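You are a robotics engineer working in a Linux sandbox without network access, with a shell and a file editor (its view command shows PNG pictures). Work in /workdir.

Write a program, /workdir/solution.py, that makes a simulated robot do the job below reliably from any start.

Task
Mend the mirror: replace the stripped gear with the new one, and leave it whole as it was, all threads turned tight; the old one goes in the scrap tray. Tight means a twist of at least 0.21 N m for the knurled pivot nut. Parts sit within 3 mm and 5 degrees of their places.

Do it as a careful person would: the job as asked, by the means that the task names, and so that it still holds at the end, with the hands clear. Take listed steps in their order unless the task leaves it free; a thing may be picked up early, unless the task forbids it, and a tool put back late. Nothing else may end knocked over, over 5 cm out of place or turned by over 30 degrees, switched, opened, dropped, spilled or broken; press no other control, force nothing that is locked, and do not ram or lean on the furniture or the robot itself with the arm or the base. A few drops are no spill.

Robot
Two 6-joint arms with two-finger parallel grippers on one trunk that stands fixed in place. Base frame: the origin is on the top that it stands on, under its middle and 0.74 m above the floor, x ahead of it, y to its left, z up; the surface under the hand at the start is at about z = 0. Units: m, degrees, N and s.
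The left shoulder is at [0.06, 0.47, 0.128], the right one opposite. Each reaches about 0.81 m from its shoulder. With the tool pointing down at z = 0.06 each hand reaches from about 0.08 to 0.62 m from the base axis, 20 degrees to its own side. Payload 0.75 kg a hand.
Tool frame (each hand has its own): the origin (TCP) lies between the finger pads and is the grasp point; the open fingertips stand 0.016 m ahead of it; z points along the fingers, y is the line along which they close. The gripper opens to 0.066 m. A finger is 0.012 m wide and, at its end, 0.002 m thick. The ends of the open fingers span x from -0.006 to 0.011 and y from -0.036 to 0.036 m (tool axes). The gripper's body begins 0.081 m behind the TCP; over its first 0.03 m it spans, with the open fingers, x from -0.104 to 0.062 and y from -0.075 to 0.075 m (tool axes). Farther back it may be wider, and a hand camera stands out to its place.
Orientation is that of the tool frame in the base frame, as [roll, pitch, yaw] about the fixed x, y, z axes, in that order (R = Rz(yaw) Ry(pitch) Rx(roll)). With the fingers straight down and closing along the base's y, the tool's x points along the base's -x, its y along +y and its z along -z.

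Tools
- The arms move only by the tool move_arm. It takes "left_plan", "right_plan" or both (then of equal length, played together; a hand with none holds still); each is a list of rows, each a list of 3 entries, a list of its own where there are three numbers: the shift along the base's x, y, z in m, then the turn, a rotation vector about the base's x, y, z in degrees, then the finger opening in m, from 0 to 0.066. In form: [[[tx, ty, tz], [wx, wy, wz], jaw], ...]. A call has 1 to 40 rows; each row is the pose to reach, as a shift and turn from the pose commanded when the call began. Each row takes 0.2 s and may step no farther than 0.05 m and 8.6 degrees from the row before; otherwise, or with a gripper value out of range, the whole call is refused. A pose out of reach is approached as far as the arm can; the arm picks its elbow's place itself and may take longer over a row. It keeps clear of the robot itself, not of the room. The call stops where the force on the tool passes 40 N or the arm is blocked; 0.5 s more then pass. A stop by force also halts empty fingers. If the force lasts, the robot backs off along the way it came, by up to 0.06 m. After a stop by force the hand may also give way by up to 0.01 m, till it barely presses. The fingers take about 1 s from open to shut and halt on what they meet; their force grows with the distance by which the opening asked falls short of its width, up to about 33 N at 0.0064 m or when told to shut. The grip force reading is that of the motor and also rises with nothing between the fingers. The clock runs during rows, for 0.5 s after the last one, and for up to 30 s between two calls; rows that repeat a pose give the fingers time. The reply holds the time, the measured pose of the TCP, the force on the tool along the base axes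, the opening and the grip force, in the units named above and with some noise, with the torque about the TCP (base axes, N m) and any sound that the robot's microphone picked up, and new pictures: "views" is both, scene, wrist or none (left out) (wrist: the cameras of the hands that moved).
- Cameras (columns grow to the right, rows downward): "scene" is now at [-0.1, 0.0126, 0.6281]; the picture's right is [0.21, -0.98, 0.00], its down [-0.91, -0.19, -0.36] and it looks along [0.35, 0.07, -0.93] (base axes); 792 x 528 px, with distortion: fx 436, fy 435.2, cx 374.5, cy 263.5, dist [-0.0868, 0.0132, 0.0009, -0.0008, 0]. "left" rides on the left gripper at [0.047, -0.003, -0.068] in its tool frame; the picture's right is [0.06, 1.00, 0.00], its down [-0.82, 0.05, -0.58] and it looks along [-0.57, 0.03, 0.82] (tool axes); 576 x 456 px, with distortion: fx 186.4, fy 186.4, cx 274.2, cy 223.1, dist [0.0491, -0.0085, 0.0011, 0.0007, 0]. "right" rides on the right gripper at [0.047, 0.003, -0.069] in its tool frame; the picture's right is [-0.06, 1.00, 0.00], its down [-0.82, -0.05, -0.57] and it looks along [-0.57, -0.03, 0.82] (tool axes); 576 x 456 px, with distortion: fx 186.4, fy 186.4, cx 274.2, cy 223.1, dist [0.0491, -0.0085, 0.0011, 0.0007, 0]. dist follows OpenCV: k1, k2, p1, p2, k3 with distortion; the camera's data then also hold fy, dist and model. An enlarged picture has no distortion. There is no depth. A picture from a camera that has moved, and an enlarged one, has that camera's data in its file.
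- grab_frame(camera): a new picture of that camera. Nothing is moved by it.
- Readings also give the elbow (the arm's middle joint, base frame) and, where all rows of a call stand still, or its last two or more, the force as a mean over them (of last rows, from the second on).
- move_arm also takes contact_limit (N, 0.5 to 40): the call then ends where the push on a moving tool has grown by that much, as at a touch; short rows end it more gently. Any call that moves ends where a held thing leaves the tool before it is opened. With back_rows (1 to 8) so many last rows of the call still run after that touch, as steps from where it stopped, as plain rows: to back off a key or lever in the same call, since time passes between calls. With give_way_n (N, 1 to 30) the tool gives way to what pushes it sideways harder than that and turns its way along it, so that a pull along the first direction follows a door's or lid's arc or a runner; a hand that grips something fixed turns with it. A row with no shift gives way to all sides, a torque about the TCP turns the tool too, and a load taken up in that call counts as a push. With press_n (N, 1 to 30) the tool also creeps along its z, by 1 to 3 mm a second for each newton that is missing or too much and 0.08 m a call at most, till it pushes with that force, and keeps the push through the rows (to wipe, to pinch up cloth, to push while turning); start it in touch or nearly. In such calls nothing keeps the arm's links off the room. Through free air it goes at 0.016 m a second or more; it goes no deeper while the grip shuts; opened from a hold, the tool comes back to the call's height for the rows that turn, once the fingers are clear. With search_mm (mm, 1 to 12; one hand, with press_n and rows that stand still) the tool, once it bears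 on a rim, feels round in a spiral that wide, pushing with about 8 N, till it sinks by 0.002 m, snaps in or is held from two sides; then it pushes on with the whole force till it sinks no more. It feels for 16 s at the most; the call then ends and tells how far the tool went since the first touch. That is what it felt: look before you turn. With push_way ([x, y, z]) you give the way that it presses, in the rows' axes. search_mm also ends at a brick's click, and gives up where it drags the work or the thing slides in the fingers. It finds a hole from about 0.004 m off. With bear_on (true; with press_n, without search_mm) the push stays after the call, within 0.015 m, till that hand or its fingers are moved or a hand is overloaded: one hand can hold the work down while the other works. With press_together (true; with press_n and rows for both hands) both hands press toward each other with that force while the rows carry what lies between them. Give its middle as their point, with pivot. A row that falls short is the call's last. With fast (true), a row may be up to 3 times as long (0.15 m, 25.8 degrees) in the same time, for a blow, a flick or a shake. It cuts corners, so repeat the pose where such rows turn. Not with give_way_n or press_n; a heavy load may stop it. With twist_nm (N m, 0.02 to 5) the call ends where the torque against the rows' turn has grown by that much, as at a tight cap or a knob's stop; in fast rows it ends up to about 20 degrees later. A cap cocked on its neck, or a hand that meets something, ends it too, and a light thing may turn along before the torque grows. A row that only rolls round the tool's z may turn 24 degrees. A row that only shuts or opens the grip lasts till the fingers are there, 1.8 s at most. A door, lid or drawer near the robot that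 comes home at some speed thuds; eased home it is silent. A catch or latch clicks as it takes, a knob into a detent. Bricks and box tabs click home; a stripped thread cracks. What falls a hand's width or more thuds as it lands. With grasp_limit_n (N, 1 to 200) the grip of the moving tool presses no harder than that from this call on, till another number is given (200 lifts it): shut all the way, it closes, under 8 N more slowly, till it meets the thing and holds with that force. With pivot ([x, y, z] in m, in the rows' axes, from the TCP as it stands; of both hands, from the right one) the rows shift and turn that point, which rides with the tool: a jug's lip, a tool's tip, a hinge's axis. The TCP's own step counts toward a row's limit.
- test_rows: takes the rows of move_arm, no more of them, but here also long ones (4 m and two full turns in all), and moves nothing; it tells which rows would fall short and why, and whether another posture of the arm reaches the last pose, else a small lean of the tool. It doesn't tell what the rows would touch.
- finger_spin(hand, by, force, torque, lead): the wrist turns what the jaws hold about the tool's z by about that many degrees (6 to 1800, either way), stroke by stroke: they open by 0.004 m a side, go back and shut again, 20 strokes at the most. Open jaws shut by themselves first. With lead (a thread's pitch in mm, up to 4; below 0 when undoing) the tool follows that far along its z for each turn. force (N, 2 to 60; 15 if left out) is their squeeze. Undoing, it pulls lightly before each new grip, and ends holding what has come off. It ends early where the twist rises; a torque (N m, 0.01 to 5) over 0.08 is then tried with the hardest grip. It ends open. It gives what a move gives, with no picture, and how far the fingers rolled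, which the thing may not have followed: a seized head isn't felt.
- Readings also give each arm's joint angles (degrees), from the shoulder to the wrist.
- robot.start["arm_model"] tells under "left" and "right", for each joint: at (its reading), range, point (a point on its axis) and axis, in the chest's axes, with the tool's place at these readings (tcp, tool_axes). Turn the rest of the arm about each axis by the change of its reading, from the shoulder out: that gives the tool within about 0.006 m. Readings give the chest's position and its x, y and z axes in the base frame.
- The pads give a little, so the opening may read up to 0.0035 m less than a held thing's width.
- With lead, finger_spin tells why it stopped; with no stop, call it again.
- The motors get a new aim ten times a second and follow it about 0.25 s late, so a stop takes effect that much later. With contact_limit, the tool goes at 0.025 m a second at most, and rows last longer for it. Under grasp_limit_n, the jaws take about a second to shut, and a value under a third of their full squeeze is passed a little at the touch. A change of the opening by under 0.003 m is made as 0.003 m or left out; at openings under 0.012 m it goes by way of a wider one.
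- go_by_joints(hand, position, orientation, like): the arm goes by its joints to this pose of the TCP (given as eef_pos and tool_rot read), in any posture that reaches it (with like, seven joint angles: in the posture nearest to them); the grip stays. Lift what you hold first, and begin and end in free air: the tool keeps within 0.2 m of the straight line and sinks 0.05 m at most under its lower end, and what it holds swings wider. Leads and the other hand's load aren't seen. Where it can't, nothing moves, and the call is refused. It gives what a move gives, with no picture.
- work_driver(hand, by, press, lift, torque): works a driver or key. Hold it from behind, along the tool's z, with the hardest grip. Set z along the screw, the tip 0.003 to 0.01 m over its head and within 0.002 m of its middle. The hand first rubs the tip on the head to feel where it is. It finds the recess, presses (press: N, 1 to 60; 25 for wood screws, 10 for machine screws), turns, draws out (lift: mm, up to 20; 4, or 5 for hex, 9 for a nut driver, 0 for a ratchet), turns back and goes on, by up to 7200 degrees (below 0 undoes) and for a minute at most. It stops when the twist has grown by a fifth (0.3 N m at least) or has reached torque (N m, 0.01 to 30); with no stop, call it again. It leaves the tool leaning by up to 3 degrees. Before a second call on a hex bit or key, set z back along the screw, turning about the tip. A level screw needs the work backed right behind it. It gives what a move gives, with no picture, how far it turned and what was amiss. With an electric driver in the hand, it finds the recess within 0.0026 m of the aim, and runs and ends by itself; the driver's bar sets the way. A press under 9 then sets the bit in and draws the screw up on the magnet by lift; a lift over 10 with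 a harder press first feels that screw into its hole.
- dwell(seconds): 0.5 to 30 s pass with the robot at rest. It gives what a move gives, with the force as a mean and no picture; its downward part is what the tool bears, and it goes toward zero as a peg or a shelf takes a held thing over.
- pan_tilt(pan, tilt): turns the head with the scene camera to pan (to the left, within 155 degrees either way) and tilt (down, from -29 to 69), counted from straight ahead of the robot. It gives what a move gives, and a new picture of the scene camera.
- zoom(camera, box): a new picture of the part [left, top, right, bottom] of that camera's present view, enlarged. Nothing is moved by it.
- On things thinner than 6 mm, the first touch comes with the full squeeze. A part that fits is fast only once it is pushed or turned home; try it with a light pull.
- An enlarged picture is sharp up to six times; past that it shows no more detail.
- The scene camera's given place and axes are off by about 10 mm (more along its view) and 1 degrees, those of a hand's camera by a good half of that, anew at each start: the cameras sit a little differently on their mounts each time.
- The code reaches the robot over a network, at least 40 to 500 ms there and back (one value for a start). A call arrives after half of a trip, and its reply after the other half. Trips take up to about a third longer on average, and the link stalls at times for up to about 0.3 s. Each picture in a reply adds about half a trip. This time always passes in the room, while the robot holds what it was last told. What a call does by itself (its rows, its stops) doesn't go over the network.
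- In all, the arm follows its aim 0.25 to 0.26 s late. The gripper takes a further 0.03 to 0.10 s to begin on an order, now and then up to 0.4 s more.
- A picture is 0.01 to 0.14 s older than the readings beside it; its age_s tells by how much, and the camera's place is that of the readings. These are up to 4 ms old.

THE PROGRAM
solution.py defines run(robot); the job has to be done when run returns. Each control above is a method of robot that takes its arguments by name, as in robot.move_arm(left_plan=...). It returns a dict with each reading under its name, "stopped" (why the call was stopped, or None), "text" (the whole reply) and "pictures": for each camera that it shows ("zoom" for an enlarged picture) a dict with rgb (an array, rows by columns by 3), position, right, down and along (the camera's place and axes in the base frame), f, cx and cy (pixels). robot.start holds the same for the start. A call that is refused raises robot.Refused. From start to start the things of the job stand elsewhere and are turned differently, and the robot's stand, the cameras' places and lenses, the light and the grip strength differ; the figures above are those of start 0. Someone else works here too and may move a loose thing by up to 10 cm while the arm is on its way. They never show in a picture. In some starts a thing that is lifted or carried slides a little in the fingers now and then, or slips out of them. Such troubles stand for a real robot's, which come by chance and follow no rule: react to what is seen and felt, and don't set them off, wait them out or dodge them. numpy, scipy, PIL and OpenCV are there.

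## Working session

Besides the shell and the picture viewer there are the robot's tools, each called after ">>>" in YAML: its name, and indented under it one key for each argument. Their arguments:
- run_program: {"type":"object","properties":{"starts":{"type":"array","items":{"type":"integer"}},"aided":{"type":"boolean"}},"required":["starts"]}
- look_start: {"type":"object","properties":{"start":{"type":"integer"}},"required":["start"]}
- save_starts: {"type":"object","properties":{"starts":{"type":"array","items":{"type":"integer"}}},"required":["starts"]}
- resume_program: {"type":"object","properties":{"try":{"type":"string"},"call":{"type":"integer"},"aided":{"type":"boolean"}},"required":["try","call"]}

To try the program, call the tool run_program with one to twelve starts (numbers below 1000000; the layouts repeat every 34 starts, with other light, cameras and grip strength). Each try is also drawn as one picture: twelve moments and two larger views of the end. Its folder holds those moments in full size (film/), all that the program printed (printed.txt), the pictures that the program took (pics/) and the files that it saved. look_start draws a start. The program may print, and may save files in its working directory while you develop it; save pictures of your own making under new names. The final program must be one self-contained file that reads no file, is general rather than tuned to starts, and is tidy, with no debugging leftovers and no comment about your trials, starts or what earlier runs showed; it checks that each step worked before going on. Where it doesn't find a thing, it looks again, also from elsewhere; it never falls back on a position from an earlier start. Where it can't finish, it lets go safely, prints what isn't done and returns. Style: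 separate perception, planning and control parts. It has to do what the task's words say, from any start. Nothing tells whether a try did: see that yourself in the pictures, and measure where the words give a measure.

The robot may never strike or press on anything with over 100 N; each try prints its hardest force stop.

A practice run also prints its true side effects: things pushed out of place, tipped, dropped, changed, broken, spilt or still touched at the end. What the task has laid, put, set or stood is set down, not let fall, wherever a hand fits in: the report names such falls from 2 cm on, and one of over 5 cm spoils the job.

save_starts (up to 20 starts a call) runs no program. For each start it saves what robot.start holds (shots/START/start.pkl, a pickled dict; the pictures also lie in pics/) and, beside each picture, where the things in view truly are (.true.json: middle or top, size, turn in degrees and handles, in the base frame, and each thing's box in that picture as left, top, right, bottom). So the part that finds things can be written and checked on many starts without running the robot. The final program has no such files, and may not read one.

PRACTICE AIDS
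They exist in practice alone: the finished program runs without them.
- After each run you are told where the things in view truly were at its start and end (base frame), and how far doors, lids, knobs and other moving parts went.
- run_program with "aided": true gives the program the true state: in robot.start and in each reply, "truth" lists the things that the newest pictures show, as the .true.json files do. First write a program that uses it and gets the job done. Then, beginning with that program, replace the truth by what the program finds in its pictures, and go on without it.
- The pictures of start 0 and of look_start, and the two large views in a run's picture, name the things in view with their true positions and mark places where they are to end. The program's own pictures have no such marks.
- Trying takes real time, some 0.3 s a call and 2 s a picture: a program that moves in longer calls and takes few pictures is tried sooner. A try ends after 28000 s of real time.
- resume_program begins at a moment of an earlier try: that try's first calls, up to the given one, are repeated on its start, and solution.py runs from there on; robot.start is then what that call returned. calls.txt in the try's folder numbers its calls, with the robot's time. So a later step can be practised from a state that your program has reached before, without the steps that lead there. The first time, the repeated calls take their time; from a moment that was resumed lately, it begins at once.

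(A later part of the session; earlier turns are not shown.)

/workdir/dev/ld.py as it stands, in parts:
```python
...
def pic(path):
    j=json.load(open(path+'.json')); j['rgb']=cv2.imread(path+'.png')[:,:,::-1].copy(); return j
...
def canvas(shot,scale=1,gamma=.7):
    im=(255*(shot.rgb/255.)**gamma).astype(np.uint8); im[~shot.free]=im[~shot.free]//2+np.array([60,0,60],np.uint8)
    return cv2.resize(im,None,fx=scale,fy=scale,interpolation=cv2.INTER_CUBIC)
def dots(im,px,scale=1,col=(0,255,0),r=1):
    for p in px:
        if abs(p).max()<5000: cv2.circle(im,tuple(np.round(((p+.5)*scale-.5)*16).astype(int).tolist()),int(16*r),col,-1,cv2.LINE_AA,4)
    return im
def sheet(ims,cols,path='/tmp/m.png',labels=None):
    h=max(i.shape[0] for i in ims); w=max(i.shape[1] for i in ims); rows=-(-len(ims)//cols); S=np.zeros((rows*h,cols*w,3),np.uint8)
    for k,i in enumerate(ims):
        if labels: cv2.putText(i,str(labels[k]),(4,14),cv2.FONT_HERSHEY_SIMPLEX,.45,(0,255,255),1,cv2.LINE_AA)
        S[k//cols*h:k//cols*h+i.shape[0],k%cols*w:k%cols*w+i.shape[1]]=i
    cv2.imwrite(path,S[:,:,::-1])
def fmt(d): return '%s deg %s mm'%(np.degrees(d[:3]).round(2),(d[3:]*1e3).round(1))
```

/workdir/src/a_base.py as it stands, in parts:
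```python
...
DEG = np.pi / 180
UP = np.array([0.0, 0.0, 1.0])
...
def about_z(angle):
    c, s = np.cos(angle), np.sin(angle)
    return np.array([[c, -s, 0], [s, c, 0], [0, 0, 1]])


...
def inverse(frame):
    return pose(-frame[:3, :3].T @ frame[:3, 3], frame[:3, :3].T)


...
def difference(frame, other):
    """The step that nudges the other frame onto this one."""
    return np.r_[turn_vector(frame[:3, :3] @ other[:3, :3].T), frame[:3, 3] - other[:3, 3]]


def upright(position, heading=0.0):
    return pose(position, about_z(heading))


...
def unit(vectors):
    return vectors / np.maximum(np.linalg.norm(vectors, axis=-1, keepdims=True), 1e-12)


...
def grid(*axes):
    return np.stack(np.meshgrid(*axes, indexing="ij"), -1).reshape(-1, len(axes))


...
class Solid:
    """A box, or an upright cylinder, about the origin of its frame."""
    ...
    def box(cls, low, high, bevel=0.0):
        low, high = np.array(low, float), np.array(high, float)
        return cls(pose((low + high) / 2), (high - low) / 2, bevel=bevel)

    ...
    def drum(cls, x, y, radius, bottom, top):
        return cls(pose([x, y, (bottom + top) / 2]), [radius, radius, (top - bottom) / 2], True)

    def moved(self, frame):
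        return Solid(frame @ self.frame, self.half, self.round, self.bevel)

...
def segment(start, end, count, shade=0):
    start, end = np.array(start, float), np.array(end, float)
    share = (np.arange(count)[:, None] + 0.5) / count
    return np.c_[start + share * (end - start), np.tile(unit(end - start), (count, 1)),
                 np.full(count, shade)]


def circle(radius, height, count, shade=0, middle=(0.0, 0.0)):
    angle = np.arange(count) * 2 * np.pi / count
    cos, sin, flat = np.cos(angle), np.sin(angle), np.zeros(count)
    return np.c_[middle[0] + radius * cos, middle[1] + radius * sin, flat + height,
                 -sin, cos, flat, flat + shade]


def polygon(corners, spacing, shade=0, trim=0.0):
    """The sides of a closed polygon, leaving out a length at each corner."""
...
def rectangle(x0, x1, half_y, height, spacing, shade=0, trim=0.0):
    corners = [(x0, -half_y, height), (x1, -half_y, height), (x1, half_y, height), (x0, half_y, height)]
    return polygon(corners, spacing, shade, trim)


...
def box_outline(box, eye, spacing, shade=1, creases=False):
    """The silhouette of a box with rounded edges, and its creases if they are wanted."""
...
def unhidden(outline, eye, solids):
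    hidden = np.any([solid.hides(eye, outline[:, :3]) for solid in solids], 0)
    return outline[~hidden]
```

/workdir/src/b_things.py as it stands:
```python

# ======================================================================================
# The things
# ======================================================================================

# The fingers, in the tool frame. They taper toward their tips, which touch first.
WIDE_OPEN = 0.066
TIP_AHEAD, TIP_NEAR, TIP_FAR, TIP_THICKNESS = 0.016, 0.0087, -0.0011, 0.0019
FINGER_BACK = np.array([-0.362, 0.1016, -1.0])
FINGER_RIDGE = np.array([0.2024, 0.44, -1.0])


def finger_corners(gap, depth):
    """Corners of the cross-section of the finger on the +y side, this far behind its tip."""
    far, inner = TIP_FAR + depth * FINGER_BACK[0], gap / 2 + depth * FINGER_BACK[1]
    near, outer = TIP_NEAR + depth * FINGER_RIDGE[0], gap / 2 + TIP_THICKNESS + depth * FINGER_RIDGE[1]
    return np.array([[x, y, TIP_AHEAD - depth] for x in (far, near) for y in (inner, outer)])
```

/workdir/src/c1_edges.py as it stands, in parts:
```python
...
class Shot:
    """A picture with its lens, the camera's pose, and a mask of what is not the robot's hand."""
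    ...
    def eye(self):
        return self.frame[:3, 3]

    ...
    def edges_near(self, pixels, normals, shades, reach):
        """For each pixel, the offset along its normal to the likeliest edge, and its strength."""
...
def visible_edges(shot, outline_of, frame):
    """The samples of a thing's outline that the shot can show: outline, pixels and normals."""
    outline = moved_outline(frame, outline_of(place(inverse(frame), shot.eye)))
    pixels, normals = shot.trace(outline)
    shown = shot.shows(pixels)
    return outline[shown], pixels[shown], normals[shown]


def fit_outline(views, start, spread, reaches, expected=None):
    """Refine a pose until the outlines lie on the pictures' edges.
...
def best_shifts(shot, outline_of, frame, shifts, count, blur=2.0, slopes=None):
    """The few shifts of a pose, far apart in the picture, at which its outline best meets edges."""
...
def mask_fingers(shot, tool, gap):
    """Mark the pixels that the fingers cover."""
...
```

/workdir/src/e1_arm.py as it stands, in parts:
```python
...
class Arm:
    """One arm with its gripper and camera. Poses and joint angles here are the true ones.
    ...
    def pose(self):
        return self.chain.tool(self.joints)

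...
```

View /tmp/m.png

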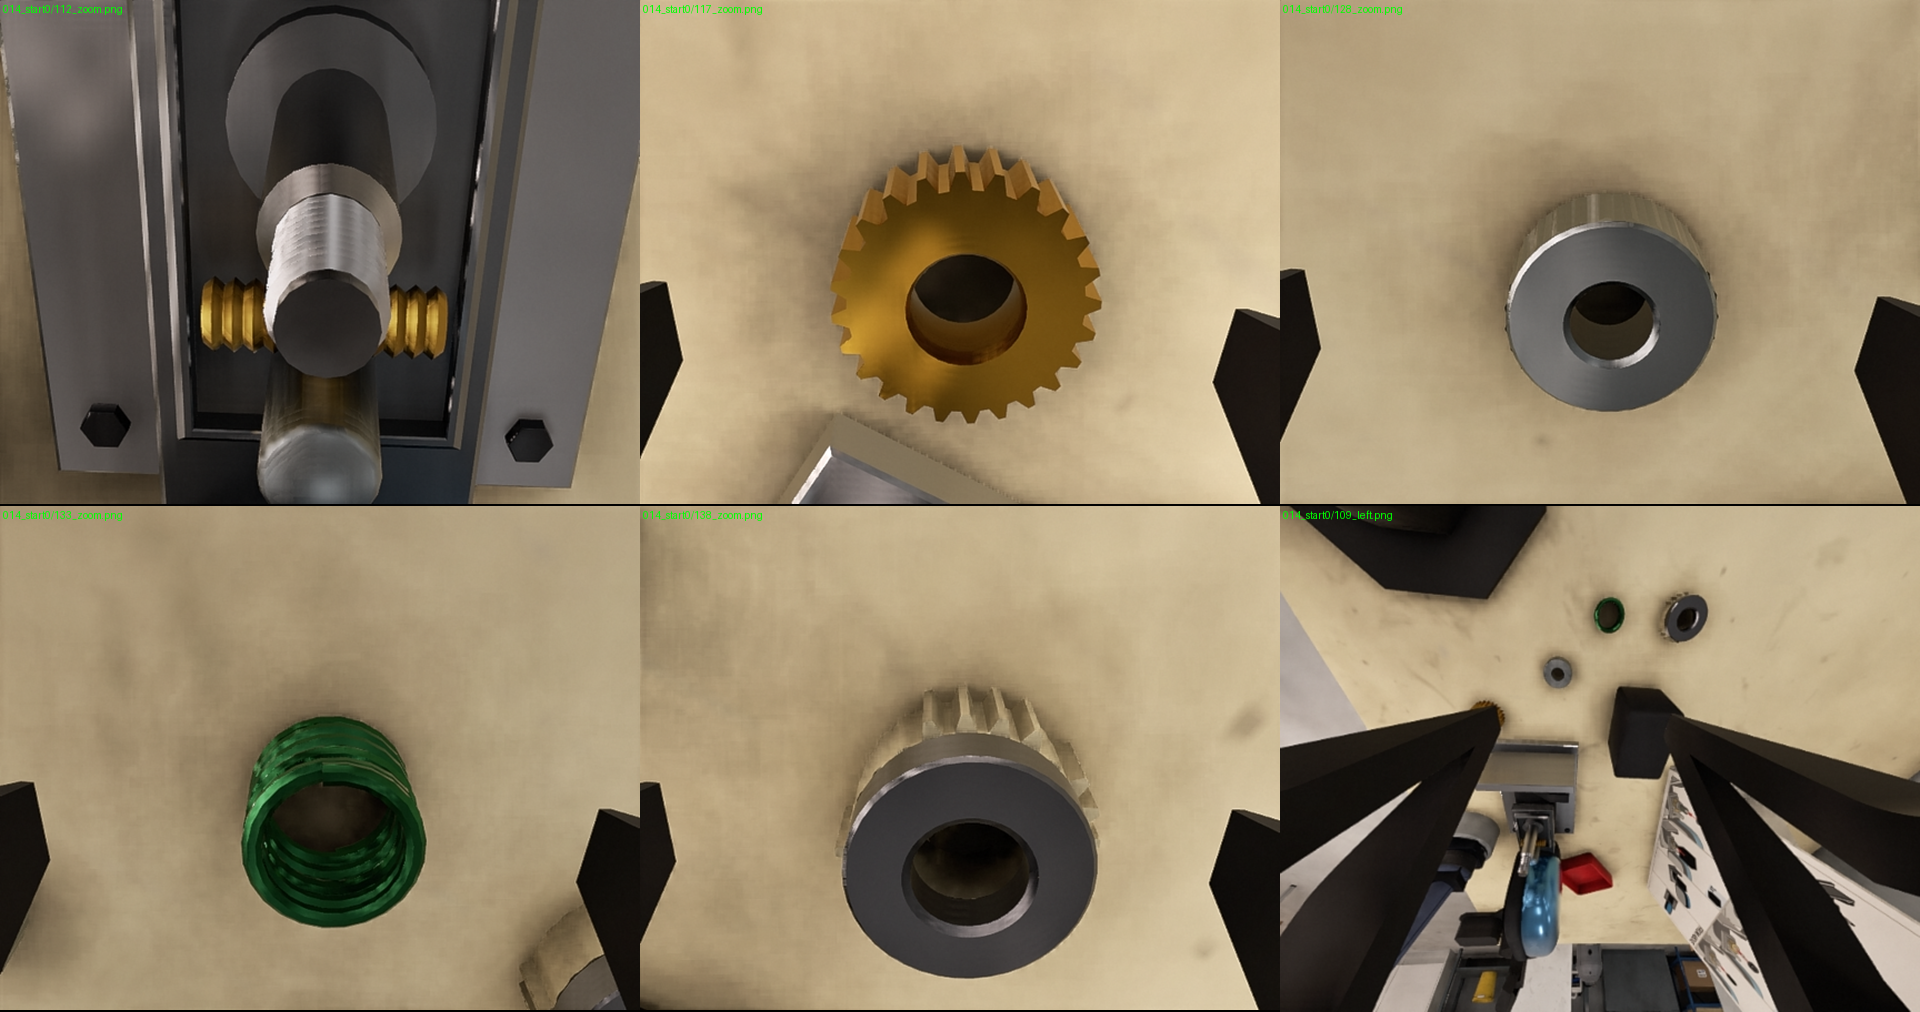

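```bash
cd /workdir && cat >> src/b_things.py <<'E'

# The mirror on its plate. Its frame lies on the table under the post, x toward the mirror's head.
PLATE = Solid.box([-0.110, -0.062, 0.0], [0.1003, 0.062, 0.011])
BRACKET = Solid.box([-0.096, -0.058, 0.011], [-0.084, 0.058, 0.078])
SAIL = Solid.box([-0.084, -0.050, 0.011], [-0.064, 0.055, 0.080])
STALK = Solid.box([-0.070, -0.032, 0.011], [0.060, 0.032, 0.052])
CARRIER = Solid.box([-0.031, -0.0291, 0.052], [0.085, 0.0291, 0.0594])
RIM = Solid.box([-0.0247, -0.0246, 0.0594], [0.0535, 0.0246, 0.0668])
MOTOR = Solid.drum(0.0413, 0.0, 0.010, 0.06, 0.096)
HEAD = Solid.box([0.070, -0.038, 0.048], [0.275, 0.040, 0.170], bevel=0.02)
BOLTS = grid([-0.050, 0.085], [-0.049, 0.049], [0.015])
POST_TOP, POST_RADIUS, SHANK_TOP, SHANK_RADIUS = 0.1316, 0.0053, 0.111, 0.008
MIRROR_BODY = (PLATE, BRACKET, SAIL, STALK, CARRIER, RIM, MOTOR, HEAD)


@dataclass(frozen=True, eq=False)
class Part:
    """A part of the drive. Its frame lies in the middle of its underside, z up.

    radius is half of its width in the grip, seat its height when mounted, and grip_height
    where the fingertips take it. rims are the circles at its top, as radius and depth.
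    """
    name: str
    radius: float
    height: float
    seat: float
    grip_height: float
    rims: tuple = ()
    teeth: int = 0

    @property
    def body(self):
        if self is COVER:
            return Solid.box([-0.043, -0.028, 0.0], [0.043, 0.028, self.height], bevel=0.0045)
        return Solid.drum(0.0, 0.0, self.radius, 0.0, self.height)

    @property
    def mounted(self):
        """Its pose in the mirror's frame."""
        return pose([0.016 if self is COVER else 0.0, 0.0, self.seat])


OLD_GEAR = Part("stripped gear", 0.020, 0.015, 0.068, 0.006, ((0.0090, 0.0),), 24)
NEW_GEAR = Part("new gear", 0.020, 0.015, 0.068, 0.006, ((0.0090, 0.0),), 24)
RING = Part("thrust ring", 0.018, 0.010, 0.083, 0.004,
            ((0.018, 0.0007), (0.0173, 0.0), (0.0095, 0.0), (0.0085, 0.001)))
SPRING = Part("pivot spring", 0.014, 0.024, 0.093, 0.011, ((0.0138, 0.0015), (0.0108, 0.0015)))
NUT = Part("pivot nut", 0.016, 0.014, 0.1168, 0.005,
           ((0.016, 0.0005), (0.0155, 0.0), (0.0072, 0.0), (0.0063, 0.0009)))
COVER = Part("drive cover", 0.028, 0.078, 0.0622, 0.050)

E
cat > src/c2_models.py <<'E'

# ---- The mirror and its parts --------------------------------------------------------

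def part_outline(part, eye):
    """The edges of a part that an eye at this place in its frame sees."""
    if part is COVER:
        return box_outline(part.body, eye, 0.002)
    core = Solid.drum(0.0, 0.0, part.radius - 0.0004, 0.0, part.height - 0.0008)
    edges = []
    for radius, depth in part.rims:
        rim = circle(radius, part.height - depth, 48)
        if depth > 0.0 and part is not SPRING:
            facing = unit(rim[:, :2]) @ unit(eye[:2]) * (1 if radius > 0.012 else -1)
            rim = rim[facing > -0.3]
        edges.append(rim)
    if part.teeth:
        pitch = 2 * np.pi / part.teeth
        tooth = ((0.0177, -0.36), (0.020, -0.14), (0.020, 0.14), (0.0177, 0.36))
        corners = [about_z((index + share) * pitch) @ [radius, 0, part.height]
                   for index in range(part.teeth) for radius, share in tooth]
        return np.vstack(edges + [polygon(corners, 0.002)])
    edges.append(unhidden(circle(part.radius, 0.0005, 64, 1), eye, [core]))
    if np.hypot(*eye[:2]) > 1.2 * part.radius:
        for side in (-1, 1):
            angle = np.arctan2(eye[1], eye[0]) + side * np.arccos(part.radius / np.hypot(*eye[:2]))
            foot = about_z(angle) @ [part.radius, 0, 0]
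            edges.append(segment(foot, foot + part.height * UP, round(part.height / 0.002), side))
    return np.vstack(edges)


def mirror_outline(eye, mounted):
    """The edges of the mirror's plate and drive that an eye sees, with these parts on it."""
    corners = np.array([about_z(angle) @ [0, 0.0058, 0] for angle in np.arange(6) * 60 * DEG])
    edges = [box_outline(PLATE, eye, 0.005), box_outline(BRACKET, eye, 0.005, creases=True)]
    edges += [polygon(bolt + corners, 0.002, 1) for bolt in BOLTS]
    solids = [*MIRROR_BODY, *(part.body.moved(part.mounted) for part in mounted if part is not COVER)]
    if COVER in mounted:
        cover = COVER.body.moved(COVER.mounted)
        outline = box_outline(cover, eye, 0.003)
        edges.append(outline[outline[:, 2] > 0.075])
        solids.append(Solid(cover.frame, cover.half - 0.002))
    else:
        edges += [rectangle(-0.031, 0.06, 0.0291, 0.0594, 0.004)[:-38],
                  segment([-0.031, 0.0291, 0.0594], [0.06, 0.0291, 0.0594], 22),
                  rectangle(-0.0247, 0.0535, 0.0246, 0.0668, 0.004),
                  rectangle(-0.0217, 0.0519, 0.0218, 0.0668, 0.004),
                  circle(POST_RADIUS, POST_TOP, 24)]
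        solids += [Solid.drum(0, 0, SHANK_RADIUS, 0.06, SHANK_TOP), Solid.drum(0, 0, 0.005, 0.06, POST_TOP)]
    return unhidden(np.vstack(edges), eye, solids)


def fit_part(shots, part, start, spread, reaches):
    """Refine a part's pose; the teeth of a gear are tried in several positions."""
    views = [(shot, lambda eye: part_outline(part, eye)) for shot in shots]
    phases = np.arange(4) * np.pi / 2 / part.teeth if part.teeth else [0.0]
    fits = [fit_outline(views, start @ pose(axes=about_z(phase)), spread, reaches) for phase in phases]
    return max(fits, key=lambda fit: fit.support)

E
python3 - <<'E'
s=open('/workdir/src/c2_models.py').read()
s=s.replace("""        edges += [rectangle(-0.031, 0.06, 0.0291, 0.0594, 0.004)[:-38],
                  segment([-0.031, 0.0291, 0.0594], [0.06, 0.0291, 0.0594], 22),
""","""        deck = rectangle(-0.031, 0.060, 0.0291, 0.0594, 0.004)
        edges += [deck[deck[:, 0] < 0.059],
""")
open('/workdir/src/c2_models.py','w').write(s)
E
cat >> dev/ld.py <<'E'
def load(run):
    "shots taken through Arm.look in a recorded run (matched from the end of the pics folder)"
    LOG,NOTE=pickle.load(open(f'/workdir/runs/{run}/log.pkl','rb')); files=sorted(glob.glob(f'/workdir/runs/{run}/pics/*.png'))
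    calls=[i+1 for i,(c,a,r,pics) in enumerate(LOG) for _ in pics]; byc=dict(zip(calls,files[-len(calls):])); out=[]
    for n in NOTE:
        s=Shot(pic(byc[n['call']][:-4]),n['frame']); s.tool=n['frame']@inverse(n['mount']); mask_fingers(s,s.tool,n['gap']); s.n=n; s.name=byc[n['call']].split('/')[-1][:-4]; out.append(s)
    return out
def overlay(s,outline_of,frame,scale=1):
    O,px,n=visible_edges(s,outline_of,frame); im=canvas(s,scale)
    if len(O):
        off,st=s.edges_near(px,n,O[:,6],2); ok=(st>.02)&(abs(off)<1.2); dots(im,px[ok],scale); dots(im,px[~ok],scale,(255,0,0))
    return im
E
cd dev; cat > t_part.py <<'E'
from ld import *
S=load('014_start0'); F=upright([.135,.101,0],-np.pi/2); ims=[]
oo=lambda eye:mirror_outline(eye,())
B=[s for s in S if s.n['tag']=='bare'][:2]
f=fit_outline([(s,oo) for s in B],F,[.03]*3+[.01]*3,(10,7,5,3,2)); print(f.support,fmt(difference(f.frame,F))); ims.append(overlay(B[1],oo,f.frame))
for tag,part,c in(('new gear',NEW_GEAR,[.078,.246,0]),('nut',NUT,[.169,.307,0]),('spring',SPRING,[.22,.364,0]),('stripped',RING,[.292,.364,.015])):
    for s in [s for s in S if s.n['tag']==tag][1:]:
        oo=lambda eye:part_outline(part,eye); r=np.arange(-.006,.0061,.0005); t=time.time()
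        c0=best_shifts(s,oo,pose(c),grid(r,r,[-.003,0,.003]),1,3)[0][1]
        f=fit_part([s],part,c0,[.03,.03,.1]+[.005]*3,(8,6,4,3,2,2)); print(part.name,'%.2f'%f.support,fmt(difference(f.frame,pose(c))),'%.1f'%(time.time()-t))
    ims.append(overlay(s,oo,f.frame,2)[150:-100,270:-270])
sheet(ims,3)
E
python3 t_part.py
```

```text
0.7535971223021583 [-0.38 -0.13  0.16] deg [ 0.6 -1.5  1.1] mm
new gear 0.33 [-0.03  1.21 11.95] deg [1.9 1.5 1.9] mm 0.2
new gear 0.95 [0.63 0.21 6.03] deg [ 3.  -0.2  2.8] mm 0.2
pivot nut 0.72 [ 1.   -0.91 -0.  ] deg [ 4.8 -1.9  3.5] mm 0.1
pivot nut 0.72 [0.97 0.97 0.  ] deg [ 4.7 -1.9  3.4] mm 0.1
pivot spring 0.95 [-0.8  -0.48  0.  ] deg [ 5.7 -4.3  0.7] mm 0.1
pivot spring 0.85 [-1.   -0.91  0.  ] deg [ 6.7 -4.2  0.8] mm 0.1
thrust ring 0.75 [-0.95 -0.37 -0.  ] deg [ 5.6 -3.8  3.2] mm 0.1
thrust ring 0.81 [-0.8  -0.18  0.  ] deg [ 6.2 -3.6  2.2] mm 0.1
```

View /tmp/m.png

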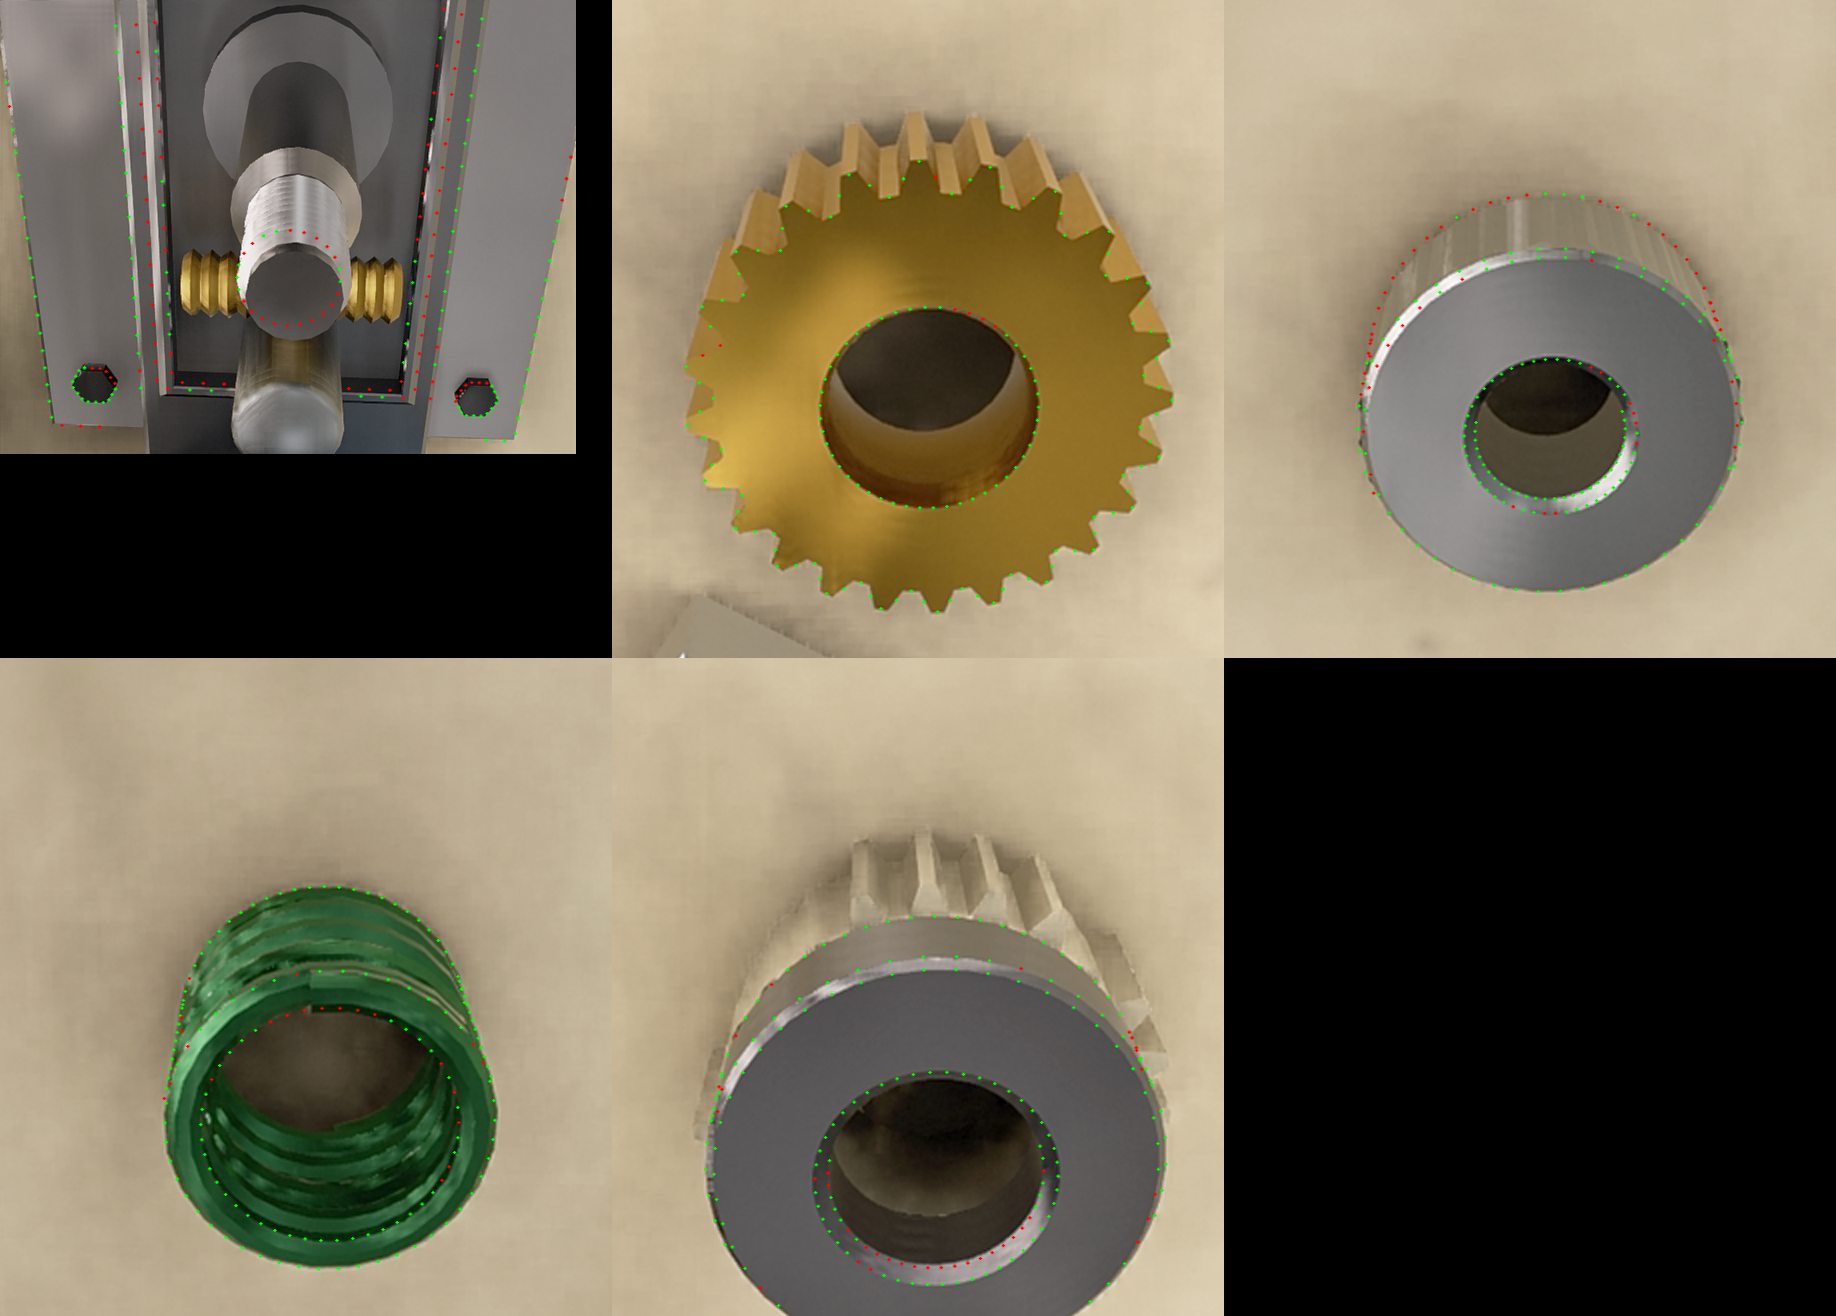

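```bash
cd /workdir && cat build.sh && wc -l src/*.py dev/*.py && ls runs
```

```text
#!/bin/sh
# usage: build.sh [extra dev files...]  -> solution.py
cat src/*.py "$@" > solution.py
  262 src/a_base.py
   69 src/b_things.py
  207 src/c1_edges.py
   58 src/c2_models.py
   53 src/d1_paths.py
  148 src/e1_arm.py
   33 dev/ba0.py
   65 dev/ba1.py
   32 dev/ba2.py
   52 dev/ba3.py
   56 dev/ba4.py
   16 dev/e1.py
   28 dev/e2.py
   17 dev/e3.py
    9 dev/e4.py
   30 dev/e5.py
   10 dev/e6.py
   29 dev/e7.py
   34 dev/e8.py
   21 dev/fing1.py
   59 dev/fing2.py
   27 dev/he1.py
   10 dev/kin0.py
   33 dev/ld.py
   46 dev/lib0.py
   12 dev/mont.py
   25 dev/rec.py
   12 dev/t_fing.py
   20 dev/t_head.py
   16 dev/t_lag.py
    8 dev/t_lag2.py
   12 dev/t_part.py
   54 dev/vis0.py
   38 dev/x1.py
   23 dev/x2.py
 1624 total
002_start0
003_start0
004_start0
005_start0
006_start0
007_start0
008_start0
009_start0
010_start0
011_start0
012_start0
012_start4
013_start0
013_start5
014_start0
```

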